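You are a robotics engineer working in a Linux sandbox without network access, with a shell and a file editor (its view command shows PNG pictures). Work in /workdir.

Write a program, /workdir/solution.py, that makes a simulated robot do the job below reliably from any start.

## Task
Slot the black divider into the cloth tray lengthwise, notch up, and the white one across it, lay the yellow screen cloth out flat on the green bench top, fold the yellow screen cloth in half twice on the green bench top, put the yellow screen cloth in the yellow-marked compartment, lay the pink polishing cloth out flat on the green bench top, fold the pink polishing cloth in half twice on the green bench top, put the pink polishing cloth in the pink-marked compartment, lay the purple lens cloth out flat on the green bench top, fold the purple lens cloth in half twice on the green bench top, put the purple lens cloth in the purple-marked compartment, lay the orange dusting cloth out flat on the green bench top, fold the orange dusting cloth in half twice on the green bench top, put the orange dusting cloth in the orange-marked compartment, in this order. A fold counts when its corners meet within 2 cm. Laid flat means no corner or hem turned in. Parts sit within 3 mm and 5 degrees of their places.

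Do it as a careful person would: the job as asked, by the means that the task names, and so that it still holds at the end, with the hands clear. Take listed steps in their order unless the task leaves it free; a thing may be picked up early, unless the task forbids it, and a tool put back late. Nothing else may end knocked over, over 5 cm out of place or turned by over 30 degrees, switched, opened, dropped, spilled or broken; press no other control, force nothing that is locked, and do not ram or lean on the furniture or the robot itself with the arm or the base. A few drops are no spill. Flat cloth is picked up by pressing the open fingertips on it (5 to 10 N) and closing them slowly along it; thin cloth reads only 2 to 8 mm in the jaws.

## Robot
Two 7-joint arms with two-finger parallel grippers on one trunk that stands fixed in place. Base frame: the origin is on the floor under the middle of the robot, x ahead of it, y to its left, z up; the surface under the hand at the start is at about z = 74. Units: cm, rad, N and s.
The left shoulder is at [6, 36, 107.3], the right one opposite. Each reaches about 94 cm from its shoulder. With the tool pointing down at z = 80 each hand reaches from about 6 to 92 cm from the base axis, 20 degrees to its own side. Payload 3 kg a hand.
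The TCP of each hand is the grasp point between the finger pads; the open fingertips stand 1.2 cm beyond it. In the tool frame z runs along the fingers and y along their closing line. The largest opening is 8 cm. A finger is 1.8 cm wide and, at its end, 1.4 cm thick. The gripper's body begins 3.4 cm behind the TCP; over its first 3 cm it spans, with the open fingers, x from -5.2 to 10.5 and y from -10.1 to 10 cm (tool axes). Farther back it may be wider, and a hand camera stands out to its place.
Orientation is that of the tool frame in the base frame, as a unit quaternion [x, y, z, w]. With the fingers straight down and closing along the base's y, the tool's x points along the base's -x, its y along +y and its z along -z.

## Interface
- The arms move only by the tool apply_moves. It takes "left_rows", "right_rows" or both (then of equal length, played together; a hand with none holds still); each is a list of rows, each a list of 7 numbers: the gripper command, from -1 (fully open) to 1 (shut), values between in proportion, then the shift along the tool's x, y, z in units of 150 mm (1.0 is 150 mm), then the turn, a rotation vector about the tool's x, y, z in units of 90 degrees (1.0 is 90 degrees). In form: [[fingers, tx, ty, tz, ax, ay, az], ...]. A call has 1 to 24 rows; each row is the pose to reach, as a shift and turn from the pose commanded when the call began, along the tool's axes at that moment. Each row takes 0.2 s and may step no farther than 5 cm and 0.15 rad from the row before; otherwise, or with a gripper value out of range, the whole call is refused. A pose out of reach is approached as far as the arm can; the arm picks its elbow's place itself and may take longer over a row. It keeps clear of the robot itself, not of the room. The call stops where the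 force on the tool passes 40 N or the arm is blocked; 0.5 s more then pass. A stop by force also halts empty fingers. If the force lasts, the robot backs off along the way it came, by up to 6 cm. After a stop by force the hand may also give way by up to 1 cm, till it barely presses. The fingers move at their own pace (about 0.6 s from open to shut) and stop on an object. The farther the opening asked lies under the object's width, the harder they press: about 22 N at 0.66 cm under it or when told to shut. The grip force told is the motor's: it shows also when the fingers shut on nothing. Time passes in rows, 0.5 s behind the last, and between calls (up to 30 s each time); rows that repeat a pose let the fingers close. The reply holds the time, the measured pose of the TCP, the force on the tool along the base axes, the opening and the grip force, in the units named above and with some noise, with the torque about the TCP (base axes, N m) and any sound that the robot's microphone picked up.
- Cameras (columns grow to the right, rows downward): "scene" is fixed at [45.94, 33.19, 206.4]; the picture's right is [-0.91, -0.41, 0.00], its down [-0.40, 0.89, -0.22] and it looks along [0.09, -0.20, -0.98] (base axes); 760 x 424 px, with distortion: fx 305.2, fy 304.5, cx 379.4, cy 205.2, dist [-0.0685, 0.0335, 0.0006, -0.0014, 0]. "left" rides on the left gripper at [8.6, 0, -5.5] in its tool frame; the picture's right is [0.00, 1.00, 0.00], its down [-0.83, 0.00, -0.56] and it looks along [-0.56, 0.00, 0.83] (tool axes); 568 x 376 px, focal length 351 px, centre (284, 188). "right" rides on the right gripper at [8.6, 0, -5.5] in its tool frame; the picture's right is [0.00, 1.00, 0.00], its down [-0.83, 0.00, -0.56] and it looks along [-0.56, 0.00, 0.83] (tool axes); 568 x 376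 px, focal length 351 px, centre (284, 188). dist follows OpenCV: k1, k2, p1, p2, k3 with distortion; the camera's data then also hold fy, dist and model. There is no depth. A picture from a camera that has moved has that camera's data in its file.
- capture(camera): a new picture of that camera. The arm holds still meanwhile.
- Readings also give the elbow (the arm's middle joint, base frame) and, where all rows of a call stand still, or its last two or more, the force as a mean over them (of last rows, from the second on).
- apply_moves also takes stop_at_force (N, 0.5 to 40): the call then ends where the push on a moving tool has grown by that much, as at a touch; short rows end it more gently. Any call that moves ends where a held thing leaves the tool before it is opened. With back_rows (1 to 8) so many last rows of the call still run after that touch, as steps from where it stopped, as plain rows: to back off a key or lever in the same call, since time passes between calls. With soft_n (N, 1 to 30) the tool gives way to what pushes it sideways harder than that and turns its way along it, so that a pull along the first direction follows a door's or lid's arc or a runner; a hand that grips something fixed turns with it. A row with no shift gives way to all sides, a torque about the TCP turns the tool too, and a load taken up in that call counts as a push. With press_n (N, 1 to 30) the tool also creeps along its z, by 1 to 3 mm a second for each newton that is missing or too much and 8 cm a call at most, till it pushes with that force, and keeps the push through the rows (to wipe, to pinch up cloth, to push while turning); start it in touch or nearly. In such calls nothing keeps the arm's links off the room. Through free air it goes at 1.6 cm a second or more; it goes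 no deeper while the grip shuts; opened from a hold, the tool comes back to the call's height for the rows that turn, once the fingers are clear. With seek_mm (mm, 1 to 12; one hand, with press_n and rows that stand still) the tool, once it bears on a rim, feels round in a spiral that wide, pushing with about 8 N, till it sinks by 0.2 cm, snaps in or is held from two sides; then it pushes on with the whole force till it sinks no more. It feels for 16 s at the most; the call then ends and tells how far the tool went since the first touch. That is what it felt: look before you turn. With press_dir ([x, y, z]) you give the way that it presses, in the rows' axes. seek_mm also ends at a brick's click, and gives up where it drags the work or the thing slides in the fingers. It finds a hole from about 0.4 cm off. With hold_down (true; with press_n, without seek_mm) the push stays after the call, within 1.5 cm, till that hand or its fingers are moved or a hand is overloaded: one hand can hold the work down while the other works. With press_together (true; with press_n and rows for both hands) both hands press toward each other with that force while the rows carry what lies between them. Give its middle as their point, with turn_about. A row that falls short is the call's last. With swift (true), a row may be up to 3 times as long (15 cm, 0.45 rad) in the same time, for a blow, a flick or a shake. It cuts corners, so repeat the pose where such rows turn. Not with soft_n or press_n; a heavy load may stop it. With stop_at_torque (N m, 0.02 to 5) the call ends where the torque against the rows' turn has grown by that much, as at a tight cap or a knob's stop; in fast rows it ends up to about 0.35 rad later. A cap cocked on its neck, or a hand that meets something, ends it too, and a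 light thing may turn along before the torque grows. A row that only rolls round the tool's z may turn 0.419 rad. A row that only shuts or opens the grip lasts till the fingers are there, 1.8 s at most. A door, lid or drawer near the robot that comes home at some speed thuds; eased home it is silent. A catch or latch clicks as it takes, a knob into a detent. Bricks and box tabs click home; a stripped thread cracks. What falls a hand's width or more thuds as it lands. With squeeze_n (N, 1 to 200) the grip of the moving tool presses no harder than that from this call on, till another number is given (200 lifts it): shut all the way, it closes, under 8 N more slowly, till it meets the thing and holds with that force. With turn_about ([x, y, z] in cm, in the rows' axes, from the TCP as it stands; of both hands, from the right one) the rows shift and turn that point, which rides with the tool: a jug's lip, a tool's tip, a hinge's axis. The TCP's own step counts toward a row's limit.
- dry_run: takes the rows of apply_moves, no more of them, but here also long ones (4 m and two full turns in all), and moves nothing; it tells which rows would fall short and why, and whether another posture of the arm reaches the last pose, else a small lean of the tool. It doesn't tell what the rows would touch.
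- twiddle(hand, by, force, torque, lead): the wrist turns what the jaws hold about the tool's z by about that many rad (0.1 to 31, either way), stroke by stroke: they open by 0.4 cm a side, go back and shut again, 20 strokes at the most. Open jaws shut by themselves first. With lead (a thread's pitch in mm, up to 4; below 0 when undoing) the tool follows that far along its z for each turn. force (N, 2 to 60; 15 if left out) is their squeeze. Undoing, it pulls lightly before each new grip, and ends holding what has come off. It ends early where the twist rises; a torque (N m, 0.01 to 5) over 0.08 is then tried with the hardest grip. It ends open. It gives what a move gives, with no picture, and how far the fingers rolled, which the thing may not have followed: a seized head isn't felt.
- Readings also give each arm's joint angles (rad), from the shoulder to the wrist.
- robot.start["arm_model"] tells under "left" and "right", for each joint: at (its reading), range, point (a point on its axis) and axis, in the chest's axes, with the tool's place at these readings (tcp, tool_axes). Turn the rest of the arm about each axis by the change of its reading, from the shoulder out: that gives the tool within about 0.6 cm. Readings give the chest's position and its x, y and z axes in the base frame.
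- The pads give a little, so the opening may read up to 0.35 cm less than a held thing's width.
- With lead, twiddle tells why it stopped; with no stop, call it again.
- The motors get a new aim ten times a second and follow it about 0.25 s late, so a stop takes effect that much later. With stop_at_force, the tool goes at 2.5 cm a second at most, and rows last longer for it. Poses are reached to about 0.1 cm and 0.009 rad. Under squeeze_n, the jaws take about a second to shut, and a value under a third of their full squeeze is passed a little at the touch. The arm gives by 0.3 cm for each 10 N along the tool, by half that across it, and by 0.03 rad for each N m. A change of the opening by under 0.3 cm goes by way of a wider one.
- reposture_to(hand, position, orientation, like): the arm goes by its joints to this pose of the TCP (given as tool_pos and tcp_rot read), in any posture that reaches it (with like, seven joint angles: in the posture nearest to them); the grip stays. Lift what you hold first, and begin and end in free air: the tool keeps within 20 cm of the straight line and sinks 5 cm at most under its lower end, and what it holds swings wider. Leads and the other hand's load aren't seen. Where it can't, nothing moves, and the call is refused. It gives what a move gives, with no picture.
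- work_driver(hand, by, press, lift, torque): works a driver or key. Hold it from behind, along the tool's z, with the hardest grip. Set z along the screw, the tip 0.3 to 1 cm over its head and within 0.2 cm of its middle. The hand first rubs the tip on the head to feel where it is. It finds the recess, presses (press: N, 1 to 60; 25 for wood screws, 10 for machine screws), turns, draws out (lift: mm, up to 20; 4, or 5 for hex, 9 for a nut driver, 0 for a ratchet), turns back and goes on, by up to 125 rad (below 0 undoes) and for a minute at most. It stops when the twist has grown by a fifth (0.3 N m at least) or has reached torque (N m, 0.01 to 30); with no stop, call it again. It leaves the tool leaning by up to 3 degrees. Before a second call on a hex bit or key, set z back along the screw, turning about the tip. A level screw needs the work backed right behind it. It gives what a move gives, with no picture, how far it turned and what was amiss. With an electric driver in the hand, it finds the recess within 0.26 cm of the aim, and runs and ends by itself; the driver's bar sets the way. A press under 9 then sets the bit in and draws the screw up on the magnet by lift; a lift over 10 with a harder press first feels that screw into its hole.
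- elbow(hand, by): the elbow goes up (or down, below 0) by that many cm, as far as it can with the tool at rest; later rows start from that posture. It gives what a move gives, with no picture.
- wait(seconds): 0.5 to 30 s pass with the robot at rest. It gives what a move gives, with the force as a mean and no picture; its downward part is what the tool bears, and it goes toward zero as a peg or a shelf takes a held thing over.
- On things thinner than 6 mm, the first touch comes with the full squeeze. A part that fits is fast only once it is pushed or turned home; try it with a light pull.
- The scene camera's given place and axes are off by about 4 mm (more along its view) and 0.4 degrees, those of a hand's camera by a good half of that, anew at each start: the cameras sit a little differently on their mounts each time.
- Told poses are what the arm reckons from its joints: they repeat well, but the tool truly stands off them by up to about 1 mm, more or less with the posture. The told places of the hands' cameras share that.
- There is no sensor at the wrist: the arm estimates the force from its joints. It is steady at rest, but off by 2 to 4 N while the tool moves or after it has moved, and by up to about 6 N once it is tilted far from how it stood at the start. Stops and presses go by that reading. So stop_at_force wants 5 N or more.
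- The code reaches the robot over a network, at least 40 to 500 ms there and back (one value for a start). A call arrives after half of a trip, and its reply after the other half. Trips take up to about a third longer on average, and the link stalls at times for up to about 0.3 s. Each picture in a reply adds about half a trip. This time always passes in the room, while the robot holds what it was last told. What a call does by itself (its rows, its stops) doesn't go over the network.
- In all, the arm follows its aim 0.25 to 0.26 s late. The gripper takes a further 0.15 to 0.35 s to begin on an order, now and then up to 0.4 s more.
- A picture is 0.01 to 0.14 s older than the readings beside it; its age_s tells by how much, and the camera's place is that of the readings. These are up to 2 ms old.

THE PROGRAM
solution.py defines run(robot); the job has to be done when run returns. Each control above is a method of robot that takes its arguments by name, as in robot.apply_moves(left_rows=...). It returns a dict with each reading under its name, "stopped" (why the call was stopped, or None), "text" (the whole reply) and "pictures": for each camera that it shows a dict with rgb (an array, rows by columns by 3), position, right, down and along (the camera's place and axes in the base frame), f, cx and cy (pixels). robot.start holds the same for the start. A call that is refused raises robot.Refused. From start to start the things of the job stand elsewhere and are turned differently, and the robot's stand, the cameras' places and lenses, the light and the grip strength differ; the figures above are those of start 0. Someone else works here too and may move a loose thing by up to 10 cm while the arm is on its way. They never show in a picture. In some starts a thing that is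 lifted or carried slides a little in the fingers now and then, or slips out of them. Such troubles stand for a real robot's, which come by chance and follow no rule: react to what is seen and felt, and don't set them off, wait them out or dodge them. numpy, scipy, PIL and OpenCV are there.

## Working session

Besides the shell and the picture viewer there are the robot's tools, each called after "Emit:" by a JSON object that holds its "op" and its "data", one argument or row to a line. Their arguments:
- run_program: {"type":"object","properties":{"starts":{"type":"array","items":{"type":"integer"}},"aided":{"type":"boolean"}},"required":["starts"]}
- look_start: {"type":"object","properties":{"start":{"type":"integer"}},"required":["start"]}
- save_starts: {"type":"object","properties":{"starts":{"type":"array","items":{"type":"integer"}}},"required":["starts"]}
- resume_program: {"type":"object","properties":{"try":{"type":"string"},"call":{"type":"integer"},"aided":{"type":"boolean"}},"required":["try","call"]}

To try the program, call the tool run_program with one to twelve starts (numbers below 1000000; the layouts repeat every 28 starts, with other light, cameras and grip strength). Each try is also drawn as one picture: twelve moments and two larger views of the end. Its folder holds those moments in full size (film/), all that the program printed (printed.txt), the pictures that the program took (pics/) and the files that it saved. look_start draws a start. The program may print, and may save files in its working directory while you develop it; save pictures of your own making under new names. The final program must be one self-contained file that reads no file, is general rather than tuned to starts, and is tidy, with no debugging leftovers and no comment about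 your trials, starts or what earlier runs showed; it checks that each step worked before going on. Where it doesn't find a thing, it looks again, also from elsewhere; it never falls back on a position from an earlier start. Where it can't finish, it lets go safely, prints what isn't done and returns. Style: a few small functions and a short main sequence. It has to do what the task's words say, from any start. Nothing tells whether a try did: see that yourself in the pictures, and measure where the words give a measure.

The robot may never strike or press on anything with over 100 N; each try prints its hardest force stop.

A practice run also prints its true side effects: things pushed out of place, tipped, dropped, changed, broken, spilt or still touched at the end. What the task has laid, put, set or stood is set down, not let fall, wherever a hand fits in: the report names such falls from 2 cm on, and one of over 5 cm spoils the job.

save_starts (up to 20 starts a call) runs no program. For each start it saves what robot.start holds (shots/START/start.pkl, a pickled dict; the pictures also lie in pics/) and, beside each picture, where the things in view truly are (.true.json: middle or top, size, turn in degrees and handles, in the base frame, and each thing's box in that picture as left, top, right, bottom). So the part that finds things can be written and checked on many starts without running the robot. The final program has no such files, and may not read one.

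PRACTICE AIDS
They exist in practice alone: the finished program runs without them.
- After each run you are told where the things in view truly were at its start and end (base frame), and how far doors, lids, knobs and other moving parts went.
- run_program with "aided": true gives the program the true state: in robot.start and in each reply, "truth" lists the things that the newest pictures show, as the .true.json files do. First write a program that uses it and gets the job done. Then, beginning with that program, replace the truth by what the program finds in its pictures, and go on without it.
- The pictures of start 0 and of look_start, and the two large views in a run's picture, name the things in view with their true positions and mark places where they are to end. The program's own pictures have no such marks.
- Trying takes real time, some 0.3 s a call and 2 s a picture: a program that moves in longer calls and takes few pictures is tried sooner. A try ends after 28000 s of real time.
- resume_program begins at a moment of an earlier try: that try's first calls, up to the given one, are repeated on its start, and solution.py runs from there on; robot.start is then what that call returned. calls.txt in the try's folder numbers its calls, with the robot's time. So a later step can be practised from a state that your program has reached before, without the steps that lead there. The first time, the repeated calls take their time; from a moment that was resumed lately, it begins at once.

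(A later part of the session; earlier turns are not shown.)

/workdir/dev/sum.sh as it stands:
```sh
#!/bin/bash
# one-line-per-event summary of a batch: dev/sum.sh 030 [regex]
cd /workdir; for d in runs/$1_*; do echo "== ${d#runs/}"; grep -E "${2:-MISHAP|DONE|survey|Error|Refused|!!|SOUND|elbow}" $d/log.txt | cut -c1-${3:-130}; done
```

Emit:
{"op": "run_program", "data": {
  "starts": [112,113,114,115,116,117,118,119,120,121,122,123],
  "aided": true
}}

```text
start 112: the program ran to its end; ended at 983 s after 403 calls; force stops 0; side effects: none; picture: runs/098_start112/film.png
truly, at the start (base frame, cm): black divider middle [67.7, -9.7, 76.5], turned -82.0 degrees; white divider middle [72.9, -9.0, 76.5], turned -82.0 degrees; yellow screen cloth middle [35.2, 27.4, 75.7], its own corners [[38.9, 26.5, 74.1], [34.3, 35.1, 74.1], [31.3, 21.8, 74.6], [36.6, 16.1, 74.2]], 22% lying open; green bench top top [63.0, 2.5, 74.0], turned 90.0 degrees; yellow-marked compartment top [36.3, -22.8, 74.4], turned -90.0 degrees; pink polishing cloth middle [37.9, 51.6, 75.8], its own corners [[39.9, 44.9, 74.1], [32.4, 53.0, 74.1], [33.5, 63.5, 74.1], [42.5, 48.2, 74.2]], 38% lying open; pink-marked compartment top [53.7, -22.8, 74.4], turned -90.0 degrees; purple lens cloth middle [61.0, 49.8, 75.4], its own corners [[62.9, 53.8, 74.1], [56.7, 59.9, 74.1], [47.9, 46.8, 76.1], [59.7, 43.5, 74.1]], 40% lying open; purple-marked compartment top [36.3, -39.2, 74.4], turned -90.0 degrees; orange dusting cloth middle [63.4, 23.1, 75.5], its own corners [[59.5, 16.4, 74.1], [54.3, 22.7, 74.1], [57.8, 34.3, 74.2], [76.5, 25.1, 74.1]], 42% lying open; orange-marked compartment top [53.7, -39.2, 74.4], turned -90.0 degrees; cloth tray middle [45.0, -31.0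, 76.0], turned -90.0 degrees; divider stand middle [70.3, -9.3, 75.0], turned -82.0 degrees
truly, at the end (base frame, cm): black divider middle [45.0, -31.1, 76.1], turned 180.0 degrees; white divider middle [45.0, -31.1, 76.1], turned -90.0 degrees; yellow screen cloth middle [53.1, 8.7, 75.5], its own corners [[62.9, -0.9, 74.1], [55.9, 9.8, 75.1], [47.9, 12.7, 77.2], [59.1, 9.1, 75.4]], 28% lying open; green bench top top [63.0, 2.5, 74.0], turned 90.0 degrees; yellow-marked compartment top [36.3, -22.8, 74.4], turned -90.0 degrees; pink polishing cloth middle [37.9, 51.6, 75.8], its own corners [[39.9, 44.9, 74.1], [32.4, 53.0, 74.1], [33.5, 63.5, 74.1], [42.5, 48.2, 74.2]], 38% lying open; pink-marked compartment top [53.7, -22.8, 74.4], turned -90.0 degrees; purple lens cloth middle [61.0, 49.8, 75.4], its own corners [[62.9, 53.8, 74.1], [56.7, 59.9, 74.1], [47.9, 46.8, 76.1], [59.7, 43.5, 74.1]], 40% lying open; purple-marked compartment top [36.3, -39.2, 74.4], turned -90.0 degrees; orange dusting cloth middle [82.0, 34.1, 76.0], its own corners [[78.8, 31.6, 74.1], [74.0, 31.1, 74.1], [77.7, 35.5, 74.1], [87.4, 31.5, 74.1]], 24% lying open; orange-marked compartment top [53.7, -39.2, 74.4], turned -90.0 degrees; black lead middle [56.9, -71.7, 74.3]; black test plug middle [68.4, -67.7, 74.5], turned -90.0 degrees; black test plug middle [68.4, -75.8, 74.5], turned -90.0 degrees; cloth tray middle [45.0, -31.0, 76.0], turned -90.0 degrees; red lead middle [56.9, -87.7, 74.3]
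Stopped because the cloth is not in the fingers. Not done: the yellow cloth

start 113: the program ran to its end; ended at 1232 s after 488 calls; force stops 0; side effects: none; picture: runs/098_start113/film.png
truly, at the start (base frame, cm): black divider middle [68.5, -10.6, 76.5], turned -100.0 degrees; white divider middle [73.6, -11.5, 76.5], turned -100.0 degrees; yellow screen cloth middle [35.2, 27.4, 75.7], its own corners [[38.9, 26.5, 74.1], [34.3, 35.1, 74.1], [31.3, 21.8, 74.6], [36.6, 16.1, 74.2]], 22% lying open; green bench top top [63.0, 2.5, 74.0], turned 90.0 degrees; yellow-marked compartment top [36.3, -22.8, 74.4], turned -90.0 degrees; pink polishing cloth middle [37.9, 51.6, 75.8], its own corners [[39.9, 44.9, 74.1], [32.4, 53.0, 74.1], [33.5, 63.5, 74.1], [42.5, 48.2, 74.2]], 38% lying open; pink-marked compartment top [53.7, -22.8, 74.4], turned -90.0 degrees; purple lens cloth middle [60.5, 53.3, 75.7], its own corners [[62.2, 56.0, 74.1], [56.0, 61.4, 74.3], [48.4, 55.0, 74.1], [61.7, 44.2, 74.1]], 38% lying open; orange dusting cloth middle [62.9, 28.4, 75.9], its own corners [[59.0, 22.2, 74.1], [55.3, 27.8, 74.1], [54.7, 37.2, 74.4], [73.9, 32.8, 74.1]], 37% lying open; orange-marked compartment top [53.7, -39.2, 74.4], turned -90.0 degrees; cloth tray middle [45.0, -31.0, 76.0], turned -90.0 degrees; divider stand middle [71.0, -11.1, 75.0], turned -100.0 degrees
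truly, at the end (base frame, cm): black divider middle [45.0, -31.0, 76.1], turned -180.0 degrees; white divider middle [45.0, -31.0, 76.1], turned -90.0 degrees; yellow screen cloth middle [45.7, 12.5, 76.0], its own corners [[52.3, 11.4, 74.1], [42.3, 16.3, 74.1], [51.8, 10.6, 74.1], [50.1, 13.1, 76.6]], 22% lying open; green bench top top [63.0, 2.5, 74.0], turned 90.0 degrees; yellow-marked compartment top [36.3, -22.8, 74.4], turned -90.0 degrees; pink polishing cloth middle [37.9, 51.6, 75.8], its own corners [[39.9, 44.9, 74.1], [32.4, 53.0, 74.1], [33.5, 63.5, 74.1], [42.5, 48.2, 74.2]], 38% lying open; pink-marked compartment top [53.7, -22.8, 74.4], turned -90.0 degrees; purple lens cloth middle [60.5, 53.3, 75.7], its own corners [[62.2, 56.0, 74.1], [56.0, 61.4, 74.3], [48.4, 55.0, 74.1], [61.7, 44.2, 74.1]], 38% lying open; purple-marked compartment top [36.3, -39.2, 74.4], turned -90.0 degrees; orange dusting cloth middle [78.9, 31.4, 76.0], its own corners [[82.4, 31.5, 74.1], [73.2, 26.3, 74.1], [71.5, 34.4, 74.1], [75.4, 36.1, 74.1]], 21% lying open; orange-marked compartment top [53.7, -39.2, 74.4], turned -90.0 degrees; black lead middle [56.9, -71.7, 74.3]; black test plug middle [68.4, -67.7, 74.5], turned -90.0 degrees; black test plug middle [68.4, -75.8, 74.5], turned -90.0 degrees; cloth tray middle [45.0, -31.0, 76.0], turned -90.0 degrees; red lead middle [56.9, -87.7, 74.3]
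Stopped because the cloth would not open. Not done: the yellow cloth

start 114: the program ran to its end; ended at 827 s after 294 calls; force stops 1, the hardest at 40 N; side effects: none; picture: runs/098_start114/film.png
truly, at the start (base frame, cm): black divider middle [68.7, 4.3, 76.5], turned -81.0 degrees; white divider middle [73.9, 5.2, 76.5], turned -81.0 degrees; yellow screen cloth middle [35.2, 32.4, 75.7], its own corners [[38.9, 31.5, 74.1], [34.3, 40.1, 74.1], [31.3, 26.8, 74.6], [36.6, 21.1, 74.2]], 22% lying open; green bench top top [63.0, 7.5, 74.0], turned 90.0 degrees; yellow-marked compartment top [36.3, -17.8, 74.4], turned -90.0 degrees; pink polishing cloth middle [37.9, 56.6, 75.8], its own corners [[39.9, 49.9, 74.1], [32.4, 58.0, 74.1], [33.5, 68.5, 74.1], [42.5, 53.2, 74.2]], 38% lying open; pink-marked compartment top [53.7, -17.8, 74.4], turned -90.0 degrees; purple lens cloth middle [63.6, 51.2, 75.4], its own corners [[65.7, 55.2, 74.1], [59.1, 60.9, 74.1], [49.9, 49.3, 75.3], [62.9, 44.6, 74.1]], 42% lying open; purple-marked compartment top [36.3, -34.2, 74.4], turned -90.0 degrees; orange dusting cloth middle [68.4, 30.2, 76.0], its own corners [[66.9, 23.7, 76.5], [60.1, 28.6, 74.2], [67.2, 26.9, 77.9], [78.1, 30.9, 74.1]], 24% lying open; orange-marked compartment top [53.7, -34.2, 74.4], turned -90.0 degrees; cloth tray middle [45.0, -26.0, 76.0], turned -90.0 degrees; divider stand middle [71.3, 4.8, 75.0], turned -81.0 degrees
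truly, at the end (base frame, cm): black divider middle [44.8, -26.0, 76.1], turned 0.0 degrees; white divider middle [44.9, -26.0, 76.1], turned -90.0 degrees; yellow screen cloth middle [53.3, 18.9, 75.7], its own corners [[54.9, 27.5, 74.9], [49.0, 19.6, 75.1], [56.7, 25.3, 75.0], [55.0, 14.5, 74.1]], 28% lying open; green bench top top [63.0, 7.5, 74.0], turned 90.0 degrees; yellow-marked compartment top [36.2, -17.9, 74.4], turned -90.0 degrees; pink polishing cloth middle [37.9, 56.6, 75.8], its own corners [[39.9, 49.9, 74.1], [32.4, 58.0, 74.1], [33.5, 68.5, 74.1], [42.5, 53.2, 74.2]], 38% lying open; pink-marked compartment top [53.6, -17.8, 74.4], turned -90.0 degrees; purple lens cloth middle [63.6, 51.2, 75.4], its own corners [[65.7, 55.2, 74.1], [59.1, 60.9, 74.1], [49.9, 49.3, 75.3], [62.9, 44.6, 74.1]], 42% lying open; purple-marked compartment top [36.2, -34.3, 74.4], turned -90.0 degrees; orange dusting cloth middle [81.7, 39.0, 76.3], its own corners [[79.7, 33.9, 74.5], [73.9, 36.3, 74.1], [81.7, 36.2, 78.5], [87.2, 37.1, 74.1]], 21% lying open; orange-marked compartment top [53.6, -34.2, 74.4], turned -90.0 degrees; black lead middle [56.9, -66.7, 74.3]; black test plug middle [68.4, -62.7, 74.5], turned -90.0 degrees; black test plug middle [68.4, -70.8, 74.5], turned -90.0 degrees; red lead middle [56.9, -82.7, 74.3]; red test plug middle [68.4, -78.7, 74.5], turned -90.0 degrees
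Stopped because the cloth is not in the fingers. Not done: the yellow cloth

start 115: the program ran to its end; ended at 684 s after 277 calls; force stops 0; side effects: none; picture: runs/098_start115/film.png
truly, at the start (base frame, cm): black divider middle [67.9, -8.5, 76.5], turned -89.0 degrees; white divider middle [73.0, -8.4, 76.5], turned -89.0 degrees; yellow screen cloth middle [35.2, 27.4, 75.7], its own corners [[38.9, 26.5, 74.1], [34.3, 35.1, 74.1], [31.3, 21.8, 74.6], [36.6, 16.1, 74.2]], 22% lying open; green bench top top [63.0, 2.5, 74.0], turned 90.0 degrees; yellow-marked compartment top [36.3, -22.8, 74.4], turned -90.0 degrees; pink polishing cloth middle [37.9, 51.6, 75.8], its own corners [[39.9, 44.9, 74.1], [32.4, 53.0, 74.1], [33.5, 63.5, 74.1], [42.5, 48.2, 74.2]], 38% lying open; pink-marked compartment top [53.7, -22.8, 74.4], turned -90.0 degrees; purple lens cloth middle [60.7, 52.6, 76.0], its own corners [[60.5, 53.0, 74.5], [56.8, 59.7, 74.1], [48.8, 48.2, 74.1], [64.5, 42.7, 74.1]], 39% lying open; orange dusting cloth middle [60.5, 26.4, 76.0], its own corners [[59.0, 19.7, 74.1], [53.0, 26.0, 74.1], [51.5, 34.6, 74.8], [72.0, 30.4, 74.1]], 38% lying open; orange-marked compartment top [53.7, -39.2, 74.4], turned -90.0 degrees; cloth tray middle [45.0, -31.0, 76.0], turned -90.0 degrees; divider stand middle [70.4, -8.4, 75.0], turned -89.0 degrees
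truly, at the end (base frame, cm): black divider middle [45.0, -31.2, 76.1], turned 180.0 degrees; white divider middle [45.0, -31.1, 76.1], turned -90.0 degrees; yellow screen cloth middle [36.2, -22.3, 75.0], its own corners [[29.8, -16.5, 74.6], [30.0, -18.7, 74.9], [31.7, -15.5, 75.0], [31.1, -15.9, 75.1]], 27% lying open; green bench top top [63.0, 2.5, 74.0], turned 90.0 degrees; yellow-marked compartment top [36.3, -23.0, 74.4], turned -90.0 degrees; pink polishing cloth middle [37.9, 51.6, 75.8], its own corners [[39.9, 44.9, 74.1], [32.4, 53.0, 74.1], [33.5, 63.5, 74.1], [42.5, 48.2, 74.2]], 38% lying open; pink-marked compartment top [53.7, -23.0, 74.4], turned -90.0 degrees; purple lens cloth middle [60.7, 52.6, 76.0], its own corners [[60.5, 53.0, 74.5], [56.8, 59.7, 74.1], [48.8, 48.2, 74.1], [64.5, 42.7, 74.1]], 39% lying open; purple-marked compartment top [36.3, -39.4, 74.4], turned -90.0 degrees; orange dusting cloth middle [82.0, 34.3, 75.9], its own corners [[80.5, 29.0, 74.1], [73.9, 35.4, 74.1], [77.8, 31.8, 74.1], [87.0, 34.3, 74.1]], 24% lying open; orange-marked compartment top [53.7, -39.4, 74.4], turned -90.0 degrees; black lead middle [56.9, -71.7, 74.3]; black test plug middle [68.4, -67.7, 74.5], turned -90.0 degrees; cloth tray middle [45.0, -31.2, 76.0], turned -90.0 degrees; black test plug middle [68.4, -75.8, 74.5], turned -90.0 degrees; red lead middle [56.9, -87.7, 74.3]

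start 116: the program ran to its end; ended at 576 s after 248 calls; force stops 0; side effects: none; picture: runs/098_start116/film.png
truly, at the start (base frame, cm): black divider middle [68.6, 5.7, 76.5], turned -80.0 degrees; white divider middle [73.8, 6.6, 76.5], turned -80.0 degrees; yellow screen cloth middle [35.2, 27.4, 75.7], its own corners [[38.9, 26.5, 74.1], [34.3, 35.1, 74.1], [31.3, 21.8, 74.6], [36.6, 16.1, 74.2]], 22% lying open; green bench top top [63.0, 2.5, 74.0], turned 90.0 degrees; yellow-marked compartment top [36.3, -22.8, 74.4], turned -90.0 degrees; pink polishing cloth middle [37.8, 51.6, 75.8], its own corners [[39.9, 44.9, 74.1], [32.3, 53.0, 74.1], [33.4, 63.5, 74.1], [42.4, 48.2, 74.2]], 38% lying open; pink-marked compartment top [53.7, -22.8, 74.4], turned -90.0 degrees; purple lens cloth middle [59.2, 52.7, 75.5], its own corners [[61.9, 57.5, 74.1], [56.0, 63.1, 74.1], [49.4, 58.6, 75.8], [58.7, 49.1, 74.1]], 38% lying open; purple-marked compartment top [36.3, -39.2, 74.4], turned -90.0 degrees; orange dusting cloth middle [64.5, 19.1, 77.4], its own corners [[62.5, 12.9, 74.9], [57.1, 19.4, 74.1], [61.9, 18.4, 78.7], [74.6, 16.9, 77.0]], 23% lying open; orange-marked compartment top [53.7, -39.2, 74.4], turned -90.0 degrees; cloth tray middle [45.0, -31.0, 76.0], turned -90.0 degrees; divider stand middle [71.2, 6.1, 75.0], turned -80.0 degrees
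truly, at the end (base frame, cm): black divider middle [45.0, -31.0, 76.1], turned -180.0 degrees; white divider middle [45.0, -31.0, 76.1], turned -90.0 degrees; yellow screen cloth middle [42.3, 9.0, 74.6], its own corners [[34.6, 4.3, 74.5], [34.0, 5.3, 74.3], [34.6, 5.2, 74.1], [47.1, 10.8, 76.0]], 27% lying open; green bench top top [63.0, 2.5, 74.0], turned 90.0 degrees; yellow-marked compartment top [36.3, -22.8, 74.4], turned -90.0 degrees; pink polishing cloth middle [37.8, 51.6, 75.8], its own corners [[39.9, 44.9, 74.1], [32.3, 53.0, 74.1], [33.4, 63.5, 74.1], [42.4, 48.2, 74.2]], 38% lying open; pink-marked compartment top [53.7, -22.8, 74.4], turned -90.0 degrees; purple lens cloth middle [59.2, 52.7, 75.5], its own corners [[61.9, 57.5, 74.1], [56.0, 63.1, 74.1], [49.4, 58.6, 75.8], [58.7, 49.1, 74.1]], 38% lying open; purple-marked compartment top [36.3, -39.2, 74.4], turned -90.0 degrees; orange dusting cloth middle [84.8, 34.9, 76.4], its own corners [[79.8, 30.4, 74.1], [79.9, 37.1, 74.2], [80.9, 39.5, 74.1], [82.8, 33.0, 74.1]], 21% lying open; orange-marked compartment top [53.7, -39.2, 74.4], turned -90.0 degrees; black lead middle [56.9, -71.7, 74.3]; black test plug middle [68.4, -67.7, 74.5], turned -90.0 degrees; black test plug middle [68.4, -75.7, 74.5], turned -90.0 degrees; cloth tray middle [45.0, -31.0, 76.0], turned -90.0 degrees; red lead middle [56.9, -87.7, 74.3]
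Stopped because the cloth is not in the fingers. Not done: the yellow cloth

start 117: the program ran to its end; ended at 385 s after 123 calls; force stops 0; side effects: none; picture: runs/098_start117/film.png
truly, at the start (base frame, cm): black divider middle [69.4, -4.3, 76.5], turned -103.0 degrees; white divider middle [74.4, -5.5, 76.5], turned -103.0 degrees; yellow screen cloth middle [35.2, 27.4, 75.7], its own corners [[38.9, 26.5, 74.1], [34.3, 35.1, 74.1], [31.3, 21.8, 74.6], [36.6, 16.1, 74.2]], 22% lying open; green bench top top [63.0, 2.5, 74.0], turned 90.0 degrees; yellow-marked compartment top [36.3, -22.8, 74.4], turned -90.0 degrees; pink polishing cloth middle [37.8, 51.6, 75.8], its own corners [[39.9, 44.9, 74.1], [32.3, 53.0, 74.1], [33.4, 63.5, 74.1], [42.4, 48.2, 74.2]], 38% lying open; pink-marked compartment top [53.7, -22.8, 74.4], turned -90.0 degrees; purple lens cloth middle [52.4, 43.6, 75.6], its own corners [[55.1, 48.5, 74.1], [48.2, 53.1, 74.1], [39.7, 45.4, 75.0], [52.1, 38.1, 74.1]], 40% lying open; purple-marked compartment top [36.3, -39.2, 74.4], turned -90.0 degrees; orange dusting cloth middle [66.5, 27.7, 75.6], its own corners [[64.0, 20.5, 75.3], [59.5, 25.8, 74.1], [61.6, 40.3, 74.2], [78.2, 27.8, 74.1]], 41% lying open; orange-marked compartment top [53.7, -39.2, 74.4], turned -90.0 degrees; cloth tray middle [45.0, -31.0, 76.0], turned -90.0 degrees; divider stand middle [71.9, -4.9, 75.0], turned -103.0 degrees
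truly, at the end (base frame, cm): black divider middle [48.3, 15.0, 75.7], turned -104.0 degrees; white divider middle [74.0, -5.1, 76.5], turned -104.0 degrees; yellow screen cloth middle [35.2, 27.4, 75.7], its own corners [[38.9, 26.5, 74.1], [34.3, 35.1, 74.1], [31.3, 21.8, 74.6], [36.6, 16.1, 74.2]], 22% lying open; green bench top top [63.0, 2.5, 74.0], turned 90.0 degrees; yellow-marked compartment top [36.4, -23.1, 74.4], turned -90.0 degrees; pink polishing cloth middle [37.8, 51.6, 75.8], its own corners [[39.9, 44.9, 74.1], [32.3, 53.0, 74.1], [33.4, 63.5, 74.1], [42.4, 48.2, 74.2]], 38% lying open; pink-marked compartment top [53.8, -23.2, 74.4], turned -90.0 degrees; purple lens cloth middle [52.4, 43.6, 75.6], its own corners [[55.1, 48.5, 74.1], [48.2, 53.1, 74.1], [39.7, 45.4, 75.0], [52.1, 38.1, 74.1]], 40% lying open; purple-marked compartment top [36.4, -39.5, 74.4], turned -90.0 degrees; orange dusting cloth middle [82.0, 36.4, 75.8], its own corners [[81.6, 27.6, 75.2], [75.3, 31.8, 74.1], [78.4, 36.8, 74.1], [87.7, 38.1, 74.1]], 24% lying open; orange-marked compartment top [53.8, -39.6, 74.4], turned -90.0 degrees; black lead middle [56.9, -71.7, 74.3]; black test plug middle [68.4, -67.7, 74.5], turned -90.0 degrees; black test plug middle [68.4, -75.7, 74.5], turned -90.0 degrees; cloth tray middle [45.1, -31.4, 76.0], turned -90.0 degrees; red lead middle [56.9, -87.7, 74.3]
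Stopped because the black divider was not found. Not done: the black divider, the white divider, the yellow cloth

start 118: the program ran to its end; ended at 878 s after 346 calls; force stops 0; side effects: none; picture: runs/098_start118/film.png
truly, at the start (base frame, cm): black divider middle [68.1, -2.9, 76.5], turned -87.0 degrees; white divider middle [73.3, -2.6, 76.5], turned -87.0 degrees; yellow screen cloth middle [35.2, 27.4, 75.7], its own corners [[38.9, 26.5, 74.1], [34.3, 35.1, 74.1], [31.3, 21.8, 74.6], [36.6, 16.1, 74.2]], 22% lying open; green bench top top [63.0, 2.5, 74.0], turned 90.0 degrees; yellow-marked compartment top [36.3, -22.8, 74.4], turned -90.0 degrees; pink polishing cloth middle [37.8, 51.6, 75.8], its own corners [[39.9, 44.9, 74.1], [32.3, 53.0, 74.1], [33.4, 63.5, 74.1], [42.4, 48.2, 74.2]], 38% lying open; pink-marked compartment top [53.7, -22.8, 74.4], turned -90.0 degrees; purple lens cloth middle [58.6, 43.3, 75.7], its own corners [[60.7, 46.8, 74.1], [55.1, 52.8, 74.1], [46.5, 45.6, 74.1], [58.0, 35.7, 74.1]], 38% lying open; orange dusting cloth middle [69.5, 28.8, 75.6], its own corners [[67.0, 22.9, 74.1], [62.4, 28.9, 74.1], [60.0, 35.0, 74.5], [81.0, 35.1, 74.1]], 40% lying open; orange-marked compartment top [53.7, -39.2, 74.4], turned -90.0 degrees; cloth tray middle [45.0, -31.0, 76.0], turned -90.0 degrees; divider stand middle [70.7, -2.7, 75.0], turned -87.0 degrees
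truly, at the end (base frame, cm): black divider middle [45.0, -31.0, 76.1], turned -180.0 degrees; white divider middle [45.1, -31.0, 76.1], turned -90.0 degrees; yellow screen cloth middle [47.6, 6.7, 74.3], its own corners [[57.6, -2.6, 74.5], [34.3, 5.4, 74.1], [33.9, 4.9, 74.3], [56.9, -1.2, 75.1]], 50% lying open; green bench top top [63.0, 2.5, 74.0], turned 90.0 degrees; yellow-marked compartment top [36.3, -22.8, 74.4], turned -90.0 degrees; pink polishing cloth middle [37.8, 51.6, 75.8], its own corners [[39.9, 44.9, 74.1], [32.3, 53.0, 74.1], [33.4, 63.5, 74.1], [42.4, 48.2, 74.2]], 38% lying open; pink-marked compartment top [53.7, -22.8, 74.4], turned -90.0 degrees; purple lens cloth middle [58.6, 43.3, 75.7], its own corners [[60.7, 46.8, 74.1], [55.1, 52.8, 74.1], [46.5, 45.6, 74.1], [58.0, 35.7, 74.1]], 38% lying open; purple-marked compartment top [36.3, -39.2, 74.4], turned -90.0 degrees; orange dusting cloth middle [81.9, 34.1, 76.3], its own corners [[77.1, 31.7, 74.1], [73.5, 36.4, 74.2], [80.2, 37.7, 74.1], [90.4, 32.6, 74.1]], 21% lying open; orange-marked compartment top [53.7, -39.2, 74.4], turned -90.0 degrees; black lead middle [56.9, -71.7, 74.3]; black test plug middle [68.4, -67.7, 74.5], turned -90.0 degrees; black test plug middle [68.4, -75.7, 74.5], turned -90.0 degrees; cloth tray middle [45.0, -31.0, 76.0], turned -90.0 degrees; red lead middle [56.9, -87.7, 74.3]
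Stopped because the first fold is uneven. Not done: the yellow cloth

start 119: the program ran to its end; ended at 828 s after 338 calls; force stops 0; side effects: none; picture: runs/098_start119/film.png
truly, at the start (base frame, cm): black divider middle [69.5, -14.5, 76.5], turned -73.0 degrees; white divider middle [74.5, -13.0, 76.5], turned -73.0 degrees; yellow screen cloth middle [35.2, 17.4, 75.7], its own corners [[38.9, 16.5, 74.1], [34.3, 25.1, 74.1], [31.3, 11.8, 74.6], [36.6, 6.1, 74.2]], 22% lying open; green bench top top [63.0, -7.5, 74.0], turned 90.0 degrees; yellow-marked compartment top [36.3, -32.8, 74.4], turned -90.0 degrees; pink polishing cloth middle [37.8, 41.6, 75.8], its own corners [[39.9, 34.9, 74.1], [32.4, 43.0, 74.1], [33.5, 53.5, 74.1], [42.5, 38.2, 74.2]], 38% lying open; pink-marked compartment top [53.7, -32.8, 74.4], turned -90.0 degrees; purple lens cloth middle [59.7, 46.0, 76.4], its own corners [[62.0, 47.2, 74.1], [55.9, 52.2, 74.1], [51.4, 52.6, 74.1], [59.9, 38.8, 74.3]], 25% lying open; purple-marked compartment top [36.3, -49.2, 74.4], turned -90.0 degrees; orange dusting cloth middle [65.0, 13.2, 75.7], its own corners [[63.7, 7.3, 74.1], [56.7, 11.0, 74.1], [54.9, 20.0, 75.3], [77.3, 18.4, 74.1]], 41% lying open; orange-marked compartment top [53.7, -49.2, 74.4], turned -90.0 degrees; cloth tray middle [45.0, -41.0, 76.0], turned -90.0 degrees
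truly, at the end (base frame, cm): black divider middle [45.0, -41.0, 76.1], turned 180.0 degrees; white divider middle [45.0, -41.0, 76.1], turned -90.0 degrees; yellow screen cloth middle [45.5, 0.5, 74.2], its own corners [[57.4, 12.9, 74.9], [57.5, -11.5, 74.1], [34.2, -11.8, 75.6], [33.4, 12.4, 75.0]], 96% lying open; green bench top top [63.0, -7.5, 74.0], turned 90.0 degrees; yellow-marked compartment top [36.3, -32.8, 74.4], turned -90.0 degrees; pink polishing cloth middle [37.8, 41.6, 75.8], its own corners [[39.9, 34.9, 74.1], [32.4, 43.0, 74.1], [33.5, 53.5, 74.1], [42.5, 38.2, 74.2]], 38% lying open; pink-marked compartment top [53.7, -32.8, 74.4], turned -90.0 degrees; purple lens cloth middle [59.7, 46.0, 76.4], its own corners [[62.0, 47.2, 74.1], [55.9, 52.2, 74.1], [51.4, 52.6, 74.1], [59.9, 38.8, 74.3]], 25% lying open; purple-marked compartment top [36.3, -49.2, 74.4], turned -90.0 degrees; orange dusting cloth middle [79.5, 24.4, 76.2], its own corners [[77.5, 23.1, 74.1], [72.1, 20.2, 74.1], [73.1, 24.8, 74.8], [86.9, 25.2, 74.3]], 24% lying open; orange-marked compartment top [53.7, -49.2, 74.4], turned -90.0 degrees; cloth tray middle [45.0, -41.0, 76.0], turned -90.0 degrees; black lead middle [56.9, -81.7, 74.3]
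Stopped because stopped in row 1 (left hand): the arm was blocked; the commanded pose is now the measured one. Not done: the yellow cloth

start 120: the program ran to its end; ended at 701 s after 279 calls; force stops 1, the hardest at 40 N; side effects: none; picture: runs/098_start120/film.png
truly, at the start (base frame, cm): black divider middle [67.5, -9.4, 76.5], turned -81.0 degrees; white divider middle [72.6, -8.6, 76.5], turned -81.0 degrees; yellow screen cloth middle [35.2, 17.4, 75.7], its own corners [[38.9, 16.5, 74.1], [34.3, 25.1, 74.1], [31.3, 11.8, 74.6], [36.6, 6.1, 74.2]], 22% lying open; green bench top top [63.0, -7.5, 74.0], turned 90.0 degrees; yellow-marked compartment top [36.3, -32.8, 74.4], turned -90.0 degrees; pink polishing cloth middle [37.8, 41.6, 75.8], its own corners [[39.9, 34.9, 74.1], [32.4, 43.0, 74.1], [33.5, 53.5, 74.1], [42.5, 38.2, 74.2]], 38% lying open; pink-marked compartment top [53.7, -32.8, 74.4], turned -90.0 degrees; purple lens cloth middle [63.9, 36.4, 75.4], its own corners [[66.7, 40.6, 74.1], [60.8, 47.6, 74.1], [50.8, 36.5, 74.8], [63.3, 30.4, 74.1]], 45% lying open; purple-marked compartment top [36.3, -49.2, 74.4], turned -90.0 degrees; orange dusting cloth middle [64.0, 14.7, 75.7], its own corners [[60.4, 7.8, 74.2], [55.9, 14.6, 74.1], [61.3, 15.4, 76.6], [76.2, 17.7, 74.1]], 35% lying open; orange-marked compartment top [53.7, -49.2, 74.4], turned -90.0 degrees; cloth tray middle [45.0, -41.0, 76.0], turned -90.0 degrees; divider stand middle [70.0, -9.0, 75.0], turned -81.0 degrees
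truly, at the end (base frame, cm): black divider middle [45.0, -41.0, 76.1], turned -180.0 degrees; white divider middle [45.0, -41.1, 76.1], turned -90.0 degrees; yellow screen cloth middle [51.7, 1.4, 75.3], its own corners [[49.3, 4.3, 78.3], [55.9, -4.8, 77.5], [50.4, -8.8, 74.1], [55.9, -1.4, 77.1]], 27% lying open; green bench top top [63.0, -7.5, 74.0], turned 90.0 degrees; pink polishing cloth middle [37.8, 41.6, 75.8], its own corners [[39.9, 34.9, 74.1], [32.4, 43.0, 74.1], [33.5, 53.5, 74.1], [42.5, 38.2, 74.2]], 38% lying open; pink-marked compartment top [53.7, -32.8, 74.4], turned -90.0 degrees; purple lens cloth middle [63.9, 36.4, 75.4], its own corners [[66.7, 40.6, 74.1], [60.8, 47.6, 74.1], [50.8, 36.5, 74.8], [63.3, 30.4, 74.1]], 45% lying open; purple-marked compartment top [36.3, -49.2, 74.4], turned -90.0 degrees; orange dusting cloth middle [79.0, 23.1, 76.5], its own corners [[74.8, 16.2, 76.0], [72.6, 25.8, 74.1], [76.2, 26.6, 74.1], [85.1, 22.4, 74.1]], 19% lying open; orange-marked compartment top [53.7, -49.2, 74.4], turned -90.0 degrees; divider stand middle [70.6, -9.0, 75.0], turned -81.0 degrees
Stopped because stopped in row 8 (left hand): the force on the tool passed its limit at 40 N (the readings are from after the stop); the commanded pose is now the measured one. Not done: the yellow cloth

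start 121: the program ran to its end; ended at 518 s after 196 calls; force stops 0; side effects: none; picture: runs/098_start121/film.png
truly, at the start (base frame, cm): black divider middle [68.6, -1.6, 76.5], turned -81.0 degrees; white divider middle [73.7, -0.8, 76.5], turned -81.0 degrees; yellow screen cloth middle [35.2, 27.4, 75.7], its own corners [[38.9, 26.5, 74.1], [34.3, 35.1, 74.1], [31.3, 21.8, 74.6], [36.6, 16.1, 74.2]], 22% lying open; green bench top top [63.0, 2.5, 74.0], turned 90.0 degrees; yellow-marked compartment top [36.3, -22.8, 74.4], turned -90.0 degrees; pink polishing cloth middle [37.8, 51.6, 75.8], its own corners [[39.9, 44.9, 74.1], [32.3, 53.0, 74.1], [33.4, 63.5, 74.1], [42.4, 48.2, 74.2]], 38% lying open; pink-marked compartment top [53.7, -22.8, 74.4], turned -90.0 degrees; purple lens cloth middle [56.8, 46.0, 75.6], its own corners [[58.8, 49.8, 74.1], [51.6, 54.9, 74.1], [52.2, 47.7, 76.4], [56.3, 38.7, 74.1]], 35% lying open; purple-marked compartment top [36.3, -39.2, 74.4], turned -90.0 degrees; orange dusting cloth middle [60.3, 25.3, 75.5], its own corners [[54.5, 19.2, 74.8], [51.6, 26.9, 74.1], [65.7, 37.4, 74.3], [71.7, 22.7, 74.1]], 36% lying open; orange-marked compartment top [53.7, -39.2, 74.4], turned -90.0 degrees; cloth tray middle [45.0, -31.0, 76.0], turned -90.0 degrees; divider stand middle [71.2, -1.2, 75.0], turned -81.0 degrees
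truly, at the end (base frame, cm): black divider middle [45.0, -31.0, 76.1], turned -180.0 degrees; white divider middle [45.0, -31.0, 76.1], turned -90.0 degrees; yellow screen cloth middle [47.9, 6.4, 74.3], its own corners [[58.4, -2.6, 74.1], [34.5, 4.9, 74.1], [34.4, 4.9, 74.3], [57.2, -2.0, 74.8]], 47% lying open; green bench top top [63.0, 2.5, 74.0], turned 90.0 degrees; yellow-marked compartment top [36.3, -22.8, 74.4], turned -90.0 degrees; pink polishing cloth middle [37.8, 51.6, 75.8], its own corners [[39.9, 44.9, 74.1], [32.3, 53.0, 74.1], [33.4, 63.5, 74.1], [42.4, 48.2, 74.2]], 38% lying open; pink-marked compartment top [53.7, -22.8, 74.4], turned -90.0 degrees; purple lens cloth middle [56.8, 46.0, 75.6], its own corners [[58.8, 49.8, 74.1], [51.6, 54.9, 74.1], [52.2, 47.7, 76.4], [56.3, 38.7, 74.1]], 35% lying open; purple-marked compartment top [36.3, -39.2, 74.4], turned -90.0 degrees; orange dusting cloth middle [80.5, 36.2, 75.9], its own corners [[77.4, 32.7, 74.1], [78.4, 41.6, 74.3], [79.9, 37.3, 74.1], [86.0, 34.5, 74.1]], 27% lying open; orange-marked compartment top [53.7, -39.2, 74.4], turned -90.0 degrees; black lead middle [56.9, -71.7, 74.3]; black test plug middle [68.4, -67.7, 74.5], turned -90.0 degrees; black test plug middle [68.4, -75.7, 74.5], turned -90.0 degrees; cloth tray middle [45.0, -31.0, 76.0], turned -90.0 degrees; red lead middle [56.9, -87.7, 74.3]
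Stopped because the first fold is uneven. Not done: the yellow cloth

start 122: the program ran to its end; ended at 807 s after 290 calls; force stops 0; side effects: none; picture: runs/098_start122/film.png
truly, at the start (base frame, cm): black divider middle [67.7, 8.5, 76.5], turned -83.0 degrees; white divider middle [72.8, 9.2, 76.5], turned -83.0 degrees; yellow screen cloth middle [35.2, 32.4, 75.7], its own corners [[38.9, 31.5, 74.1], [34.3, 40.1, 74.1], [31.3, 26.8, 74.6], [36.6, 21.1, 74.2]], 22% lying open; green bench top top [63.0, 7.5, 74.0], turned 90.0 degrees; yellow-marked compartment top [36.3, -17.8, 74.4], turned -90.0 degrees; pink polishing cloth middle [37.8, 56.6, 75.8], its own corners [[39.9, 49.9, 74.1], [32.3, 58.0, 74.1], [33.5, 68.5, 74.1], [43.0, 52.8, 74.1]], 38% lying open; pink-marked compartment top [53.7, -17.8, 74.4], turned -90.0 degrees; purple lens cloth middle [58.4, 54.9, 75.7], its own corners [[60.9, 58.4, 74.1], [54.4, 65.1, 74.1], [45.5, 55.2, 75.2], [59.2, 46.2, 74.1]], 41% lying open; purple-marked compartment top [36.3, -34.2, 74.4], turned -90.0 degrees; orange dusting cloth middle [67.4, 31.3, 76.4], its own corners [[68.2, 23.8, 75.1], [60.9, 30.4, 74.1], [58.3, 36.5, 74.8], [76.1, 33.9, 74.1]], 32% lying open; orange-marked compartment top [53.7, -34.2, 74.4], turned -90.0 degrees; divider stand middle [70.2, 8.8, 75.0], turned -83.0 degrees; cloth tray middle [45.0, -26.0, 76.0], turned -90.0 degrees; black test plug middle [68.4, -62.7, 74.5], turned -90.0 degrees
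truly, at the end (base frame, cm): black divider middle [45.0, -26.0, 76.1], turned 0.0 degrees; white divider middle [44.9, -26.0, 76.1], turned -90.0 degrees; yellow screen cloth middle [36.7, -17.8, 75.0], its own corners [[29.9, -11.1, 74.6], [30.8, -9.9, 75.3], [30.1, -12.8, 75.3], [38.7, -23.3, 77.4]], 29% lying open; green bench top top [63.0, 7.5, 74.0], turned 90.0 degrees; yellow-marked compartment top [36.3, -17.8, 74.4], turned -90.0 degrees; pink polishing cloth middle [37.8, 56.6, 75.8], its own corners [[39.9, 49.9, 74.1], [32.3, 58.0, 74.1], [33.5, 68.5, 74.1], [43.0, 52.8, 74.1]], 38% lying open; pink-marked compartment top [53.7, -17.8, 74.4], turned -90.0 degrees; purple lens cloth middle [58.4, 54.9, 75.7], its own corners [[60.9, 58.4, 74.1], [54.4, 65.1, 74.1], [45.5, 55.2, 75.2], [59.2, 46.2, 74.1]], 41% lying open; purple-marked compartment top [36.3, -34.2, 74.4], turned -90.0 degrees; orange dusting cloth middle [81.8, 38.3, 76.3], its own corners [[83.3, 40.2, 74.3], [75.0, 36.7, 75.1], [76.4, 39.1, 79.0], [85.9, 42.2, 74.1]], 16% lying open; orange-marked compartment top [53.7, -34.2, 74.4], turned -90.0 degrees; black lead middle [56.9, -66.7, 74.3]; black test plug middle [68.4, -62.7, 74.5], turned -90.0 degrees; black test plug middle [68.4, -70.7, 74.5], turned -90.0 degrees; red lead middle [56.9, -82.7, 74.3]; red test plug middle [68.4, -78.7, 74.5], turned -90.0 degrees

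start 123: the program ran to its end; ended at 397 s after 120 calls; force stops 0; side effects: none; picture: runs/098_start123/film.png
truly, at the start (base frame, cm): black divider middle [68.0, 3.0, 76.5], turned -92.0 degrees; white divider middle [73.2, 2.9, 76.5], turned -92.0 degrees; yellow screen cloth middle [35.2, 27.4, 75.7], its own corners [[38.9, 26.5, 74.1], [34.3, 35.1, 74.1], [31.3, 21.8, 74.6], [36.6, 16.1, 74.2]], 22% lying open; green bench top top [63.0, 2.5, 74.0], turned 90.0 degrees; yellow-marked compartment top [36.3, -22.8, 74.4], turned -90.0 degrees; pink polishing cloth middle [37.8, 51.6, 75.8], its own corners [[39.9, 44.9, 74.1], [32.3, 53.0, 74.1], [33.4, 63.5, 74.1], [42.4, 48.2, 74.2]], 38% lying open; pink-marked compartment top [53.7, -22.8, 74.4], turned -90.0 degrees; purple lens cloth middle [61.7, 46.5, 75.5], its own corners [[64.1, 49.3, 74.1], [57.6, 56.2, 74.1], [48.3, 46.4, 75.8], [61.2, 37.8, 74.1]], 42% lying open; purple-marked compartment top [36.3, -39.2, 74.4], turned -90.0 degrees; orange dusting cloth middle [64.0, 24.7, 75.8], its own corners [[61.2, 17.9, 74.3], [56.0, 23.4, 74.1], [62.6, 23.0, 77.3], [74.7, 26.7, 74.2]], 30% lying open; orange-marked compartment top [53.7, -39.2, 74.4], turned -90.0 degrees; cloth tray middle [45.0, -31.0, 76.0], turned -90.0 degrees; divider stand middle [70.6, 2.9, 75.0], turned -92.0 degrees
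truly, at the end (base frame, cm): black divider middle [48.1, 15.3, 75.7], turned -92.0 degrees; white divider middle [73.3, 3.2, 76.5], turned -92.0 degrees; yellow screen cloth middle [35.2, 27.4, 75.7], its own corners [[38.9, 26.5, 74.1], [34.3, 35.1, 74.1], [31.3, 21.8, 74.6], [36.6, 16.1, 74.2]], 22% lying open; green bench top top [63.0, 2.5, 74.0], turned 90.0 degrees; yellow-marked compartment top [35.8, -22.7, 74.4], turned -90.0 degrees; pink polishing cloth middle [37.8, 51.6, 75.8], its own corners [[39.9, 44.9, 74.1], [32.3, 53.0, 74.1], [33.4, 63.5, 74.1], [42.4, 48.2, 74.2]], 38% lying open; pink-marked compartment top [53.2, -22.8, 74.4], turned -90.0 degrees; purple lens cloth middle [61.7, 46.5, 75.5], its own corners [[64.1, 49.3, 74.1], [57.6, 56.2, 74.1], [48.3, 46.4, 75.8], [61.2, 37.8, 74.1]], 42% lying open; purple-marked compartment top [35.7, -39.1, 74.4], turned -90.0 degrees; orange dusting cloth middle [80.6, 33.4, 75.9], its own corners [[79.2, 35.1, 75.8], [75.8, 33.8, 74.6], [72.2, 35.3, 74.1], [86.1, 30.0, 74.1]], 22% lying open; orange-marked compartment top [53.1, -39.2, 74.4], turned -90.0 degrees; black lead middle [56.9, -71.7, 74.3]; black test plug middle [68.4, -67.7, 74.5], turned -90.0 degrees; black test plug middle [68.4, -75.7, 74.5], turned -90.0 degrees; cloth tray middle [44.5, -31.0, 76.0], turned -90.0 degrees; red lead middle [56.9, -87.7, 74.3]
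Stopped because the black divider was not found. Not done: the black divider, the white divider, the yellow cloth
```

```bash
cd /workdir; bash dev/sum.sh 098 "MISHAP|DONE y|survey|Error|Refused|SOUND" 120
```

```text
== 098_start112
MISHAP 127.5 ('white',) the white divider is not in the fingers
 survey yellow lay t 311.3 area 262 (0.46, 76.9) [ 7.1 16.2 18.3 21.4 23.3 34.3]
 survey yellow lay t 350.4 area 588 (0.95, 76.0) [21.9 23.6 23.8 24.4 31.5 34.6]
 survey yellow lay t 469.2 area 315 (0.53, 77.1) [ 6.8 17.2 20.9 22.2 23.8 34.9]
MISHAP 549.9 ('yellow',) stopped in row 3 (left hand): the arm was blocked; the commanded pose is now the measured one
 survey yellow lay t 731.1 area 328 (0.54, 76.8) [10.5 13.4 19.7 20.8 23.  30.3]
 survey yellow lay t 774.2 area 536 (0.86, 76.5) [17.7 23.  23.5 24.3 28.2 33.9]
 survey yellow lay t 813.7 area 590 (0.94, 75.6) [24.1 24.2 24.6 24.9 34.4 34.7]
 survey yellow lay t 908.5 area 335 (0.57, 78.0) [ 5.8 17.1 22.  22.3 23.  34. ]
 survey yellow lay t 944.9 area 587 (0.95, 75.5) [21.2 23.2 24.6 25.  30.5 35.6]
MISHAP 969.2 ('yellow',) the cloth is not in the fingers
== 098_start113
 survey yellow lay t 256.0 area 311 (0.53, 76.6) [ 3.4 21.1 21.9 22.6 24.2 35. ]
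 survey yellow lay t 300.5 area 577 (0.93, 76.2) [22.2 23.7 24.3 24.6 31.6 35.2]
 survey yellow lay t 403.5 area 313 (0.52, 77.3) [ 8.4 14.7 16.9 23.1 23.1 29.7]
 survey yellow lay t 504.8 area 283 (0.49, 77.0) [ 4.5 17.2 21.6 21.7 22.7 35.2]
 survey yellow lay t 543.4 area 591 (0.96, 75.2) [21.9 22.9 25.1 25.3 31.4 35.6]
 survey yellow lay t 583.6 area 599 (0.96, 75.6) [21.8 23.3 24.4 25.3 32.4 34.5]
 survey yellow lay t 622.8 area 616 (0.99, 75.4) [22.6 23.1 25.1 25.2 32.5 35.2]
 survey yellow lay t 728.9 area 382 (0.64, 75.9) [11.4 14.6 22.9 23.2 25.  35. ]
 survey yellow lay t 766.3 area 615 (0.99, 75.2) [23.1 23.2 23.9 24.8 31.8 35.2]
MISHAP 766.3 ('yellow',) the cloth does not lie flat
 survey yellow lay t 969.8 area 320 (0.53, 77.6) [11.1 12.  20.6 22.6 24.  27.9]
MISHAP 1216.0 ('yellow',) the cloth would not open
== 098_start114
 survey yellow lay t 320.3 area 272 (0.45, 77.0) [11.2 11.5 14.  22.4 22.7 32.6]
 survey yellow lay t 445.0 area 353 (0.57, 77.4) [10.4 12.3 15.6 22.5 23.  33.1]
 survey yellow lay t 488.4 area 511 (0.81, 76.5) [12.6 23.7 24.3 24.3 24.7 34.3]
 survey yellow lay t 588.2 area 273 (0.47, 77.1) [ 7.4 15.  21.5 21.8 22.  33.9]
 survey yellow lay t 629.6 area 620 (0.98, 75.6) [24.5 24.8 24.8 24.9 34.  35.9]
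 survey yellow f1 t 668.4 area 286 (0.48, 75.9) [ 0.5  0.7 24.7 25.  25.2 25.5]
MISHAP 668.4 ('yellow',) the first fold is uneven
 survey yellow lay t 725.2 area 271 (0.45, 76.1) [ 2.2  3.6 22.7 24.7 24.8 26.6]
 survey yellow lay t 770.5 area 275 (0.44, 77.1) [ 1.3  2.  24.2 24.3 25.2 25.4]
MISHAP 810.5 ('yellow',) the cloth is not in the fingers
== 098_start115
 survey yellow lay t 245.9 area 286 (0.47, 76.9) [ 9.  13.8 18.5 22.7 24.6 34.8]
 survey yellow lay t 285.5 area 607 (0.97, 75.6) [23.4 23.6 25.  25.  32.5 35.9]
 survey yellow lay t 322.4 area 605 (0.95, 75.5) [23.3 24.  24.3 24.6 32.9 35.1]
 survey yellow f1 t 362.0 area 320 (0.52, 76.7) [ 2.9  4.5 21.7 24.5 24.5 27.3]
MISHAP 362.0 ('yellow',) the first fold is uneven
 survey yellow lay t 480.6 area 306 (0.51, 77.0) [11.8 12.9 20.5 22.3 22.5 35.2]
 survey yellow lay t 518.8 area 573 (0.9, 75.6) [22.  23.1 23.4 23.5 30.6 34.3]
 survey yellow lay t 553.9 area 611 (0.96, 75.7) [23.2 24.1 24.7 24.7 33.5 34.9]
 survey yellow f1 t 589.5 area 322 (0.52, 75.8) [ 1.5  2.4 22.4 23.6 24.  25.2]
 survey yellow f2 t 647.5 area 167 (0.27, 76.3) [0.4 0.4 1.4 1.5 1.7 1.9]
 survey yellow in t 681.0 area 162 (0.27, 77.6) [0.7 1.5 2.2 2.2 3.  3.6]
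DONE yellow 681.0
== 098_start116
 survey yellow lay t 238.1 area 326 (0.55, 76.2) [ 5.7 17.2 22.7 22.8 24.4 35.4]
 survey yellow lay t 275.9 area 615 (0.99, 75.0) [24.2 24.7 25.3 25.3 34.7 35.7]
 survey yellow f1 t 314.3 area 276 (0.46, 76.4) [ 0.9  1.3 23.9 24.6 25.1 25.7]
MISHAP 314.3 ('yellow',) the first fold is uneven
 survey yellow lay t 417.0 area 324 (0.53, 77.7) [10.9 14.3 20.9 21.1 24.3 33. ]
 survey yellow lay t 456.7 area 621 (1.0, 74.7) [24.3 25.  25.1 25.1 35.  35.4]
 survey yellow f1 t 491.1 area 313 (0.52, 75.6) [ 0.7  2.6 24.2 24.7 25.  25.5]
 survey yellow f2 t 549.6 area 156 (0.26, 77.5) [ 0.6  0.6  0.9 14.1 14.1 14.6]
MISHAP 571.1 ('yellow',) the cloth is not in the fingers
== 098_start117
MISHAP 347.1 ('black',) the black divider would not go in
MISHAP 380.1 ('black',) the black divider was not found
== 098_start118
 survey yellow lay t 240.5 area 362 (0.62, 76.5) [ 6.3 16.8 21.9 23.  23.7 34.7]
 survey yellow lay t 281.5 area 546 (0.9, 76.7) [18.  22.4 24.5 25.  27.9 34.9]
 survey yellow lay t 321.6 area 559 (0.92, 75.9) [19.2 23.8 24.1 25.1 32.  33. ]
 survey yellow lay t 434.5 area 415 (0.69, 77.1) [ 7.9 17.5 17.5 20.3 22.5 32.9]
 survey yellow lay t 529.8 area 305 (0.52, 77.1) [11.2 11.5 19.3 21.9 24.1 28. ]
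 survey yellow lay t 567.9 area 587 (0.96, 76.7) [22.8 23.3 24.8 25.3 33.2 34.7]
 survey yellow lay t 606.6 area 591 (0.98, 75.0) [23.6 24.5 24.6 24.7 34.3 34.6]
 survey yellow lay t 711.8 area 286 (0.49, 77.0) [11.6 13.3 18.3 23.5 24.4 30.1]
 survey yellow lay t 746.1 area 274 (0.47, 77.1) [10.7 12.7 16.7 22.2 23.  29.6]
MISHAP 746.1 ('yellow',) the cloth does not lie flat
 survey yellow lay t 795.8 area 589 (0.97, 76.0) [23.  24.2 24.5 25.  33.6 34.7]
 survey yellow lay t 832.1 area 600 (1.0, 75.0) [23.3 23.5 25.2 25.3 33.3 35.5]
 survey yellow f1 t 873.9 area 285 (0.5, 76.5) [ 0.7  1.7 23.6 23.8 24.6 24.9]
MISHAP 873.9 ('yellow',) the first fold is uneven
== 098_start119
 survey yellow lay t 267.6 area 293 (0.48, 78.0) [ 6.8 13.  17.9 21.7 22.  25.8]
 survey yellow lay t 367.9 area 297 (0.5, 76.9) [ 8.2 14.2 21.  22.3 23.9 32.1]
 survey yellow lay t 416.9 area 532 (0.87, 76.8) [18.7 22.4 23.9 24.9 29.3 33.8]
 survey yellow lay t 526.9 area 367 (0.62, 76.3) [ 7.4 15.4 21.5 22.8 24.2 35. ]
 survey yellow lay t 568.0 area 529 (0.85, 76.7) [18.9 22.  22.1 25.  28.9 33.1]
 survey yellow lay t 606.1 area 600 (0.97, 76.0) [21.5 23.5 23.6 24.7 31.3 34.5]
 survey yellow lay t 644.5 area 597 (0.96, 76.0) [21.6 22.4 24.7 24.8 30.6 35.2]
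 survey yellow lay t 776.8 area 361 (0.59, 76.8) [10.4 13.3 18.2 22.5 23.5 30.9]
 survey yellow lay t 817.2 area 596 (0.96, 75.6) [23.4 24.  24.2 24.4 33.9 34. ]
MISHAP 817.2 ('yellow',) the cloth does not lie flat
== 098_start120
 survey yellow lay t 250.4 area 239 (0.41, 77.9) [ 6.2 10.8 16.5 18.2 21.5 28.4]
 survey yellow lay t 350.4 area 406 (0.68, 76.5) [12.  14.5 21.6 23.6 25.3 34.4]
 survey yellow lay t 390.5 area 607 (0.98, 75.1) [22.9 23.9 24.7 24.9 32.4 35.6]
 survey yellow f1 t 431.2 area 277 (0.47, 76.4) [ 0.7  2.4 23.3 23.9 24.9 25.6]
MISHAP 431.2 ('yellow',) the first fold is uneven
 survey yellow lay t 548.8 area 378 (0.64, 76.8) [12.1 12.7 22.  22.9 23.1 32.9]
 survey yellow lay t 659.2 area 326 (0.55, 77.5) [ 7.9 16.5 17.7 23.7 24.3 28.6]
MISHAP 688.4 ('yellow',) the cloth is not in the fingers
== 098_start121
 survey yellow lay t 270.5 area 253 (0.42, 78.5) [10.  13.1 18.2 23.  23.  33.6]
 survey yellow lay t 311.5 area 629 (0.99, 75.2) [23.2 24.3 24.9 25.2 33.3 35.7]
 survey yellow f1 t 343.6 area 298 (0.49, 75.8) [ 0.6  1.9 23.5 24.  25.3 25.8]
MISHAP 343.6 ('yellow',) the first fold is uneven
 survey yellow lay t 399.7 area 377 (0.6, 76.1) [ 4.3 13.3 22.3 24.4 25.2 28.5]
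 survey yellow lay t 438.0 area 590 (0.91, 75.6) [21.4 23.7 24.2 24.6 32.6 33.7]
 survey yellow lay t 478.4 area 626 (0.99, 75.5) [23.2 24.3 24.8 25.1 33.6 35.2]
 survey yellow f1 t 513.3 area 290 (0.47, 75.7) [ 0.2  1.5 23.7 23.8 25.  25.1]
MISHAP 513.3 ('yellow',) the first fold is uneven
== 098_start122
 survey yellow lay t 320.7 area 258 (0.45, 77.5) [ 6.2 17.  21.8 22.1 22.5 34.7]
 survey yellow lay t 363.9 area 590 (0.95, 75.5) [22.8 24.2 24.8 25.1 33.4 35.2]
 survey yellow lay t 408.8 area 587 (0.93, 75.5) [23.6 23.7 24.4 24.6 33.1 35.1]
 survey yellow lay t 518.6 area 333 (0.55, 77.0) [12.1 12.8 18.1 23.4 24.5 30.1]
 survey yellow lay t 562.7 area 552 (0.88, 76.4) [18.4 24.5 24.9 25.1 30.5 34.8]
 survey yellow lay t 605.9 area 612 (0.99, 75.0) [23.3 23.9 24.8 24.9 32.9 35.5]
 survey yellow lay t 649.3 area 621 (0.99, 75.3) [23.8 24.9 24.9 25.  34.2 35.4]
 survey yellow f1 t 692.1 area 313 (0.52, 75.6) [ 0.3  2.9 24.1 24.4 24.4 24.6]
 survey yellow f2 t 762.7 area 167 (0.28, 77.0) [ 0.3  0.9  1.1 15.4 16.1 16.1]
 survey yellow in t 802.7 area 170 (0.29, 77.4) [ 1.7  1.8  3.  13.7 15.3 15.7]
DONE yellow 802.7
== 098_start123
MISHAP 356.5 ('black',) the black divider would not go in
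MISHAP 392.3 ('black',) the black divider was not found
```

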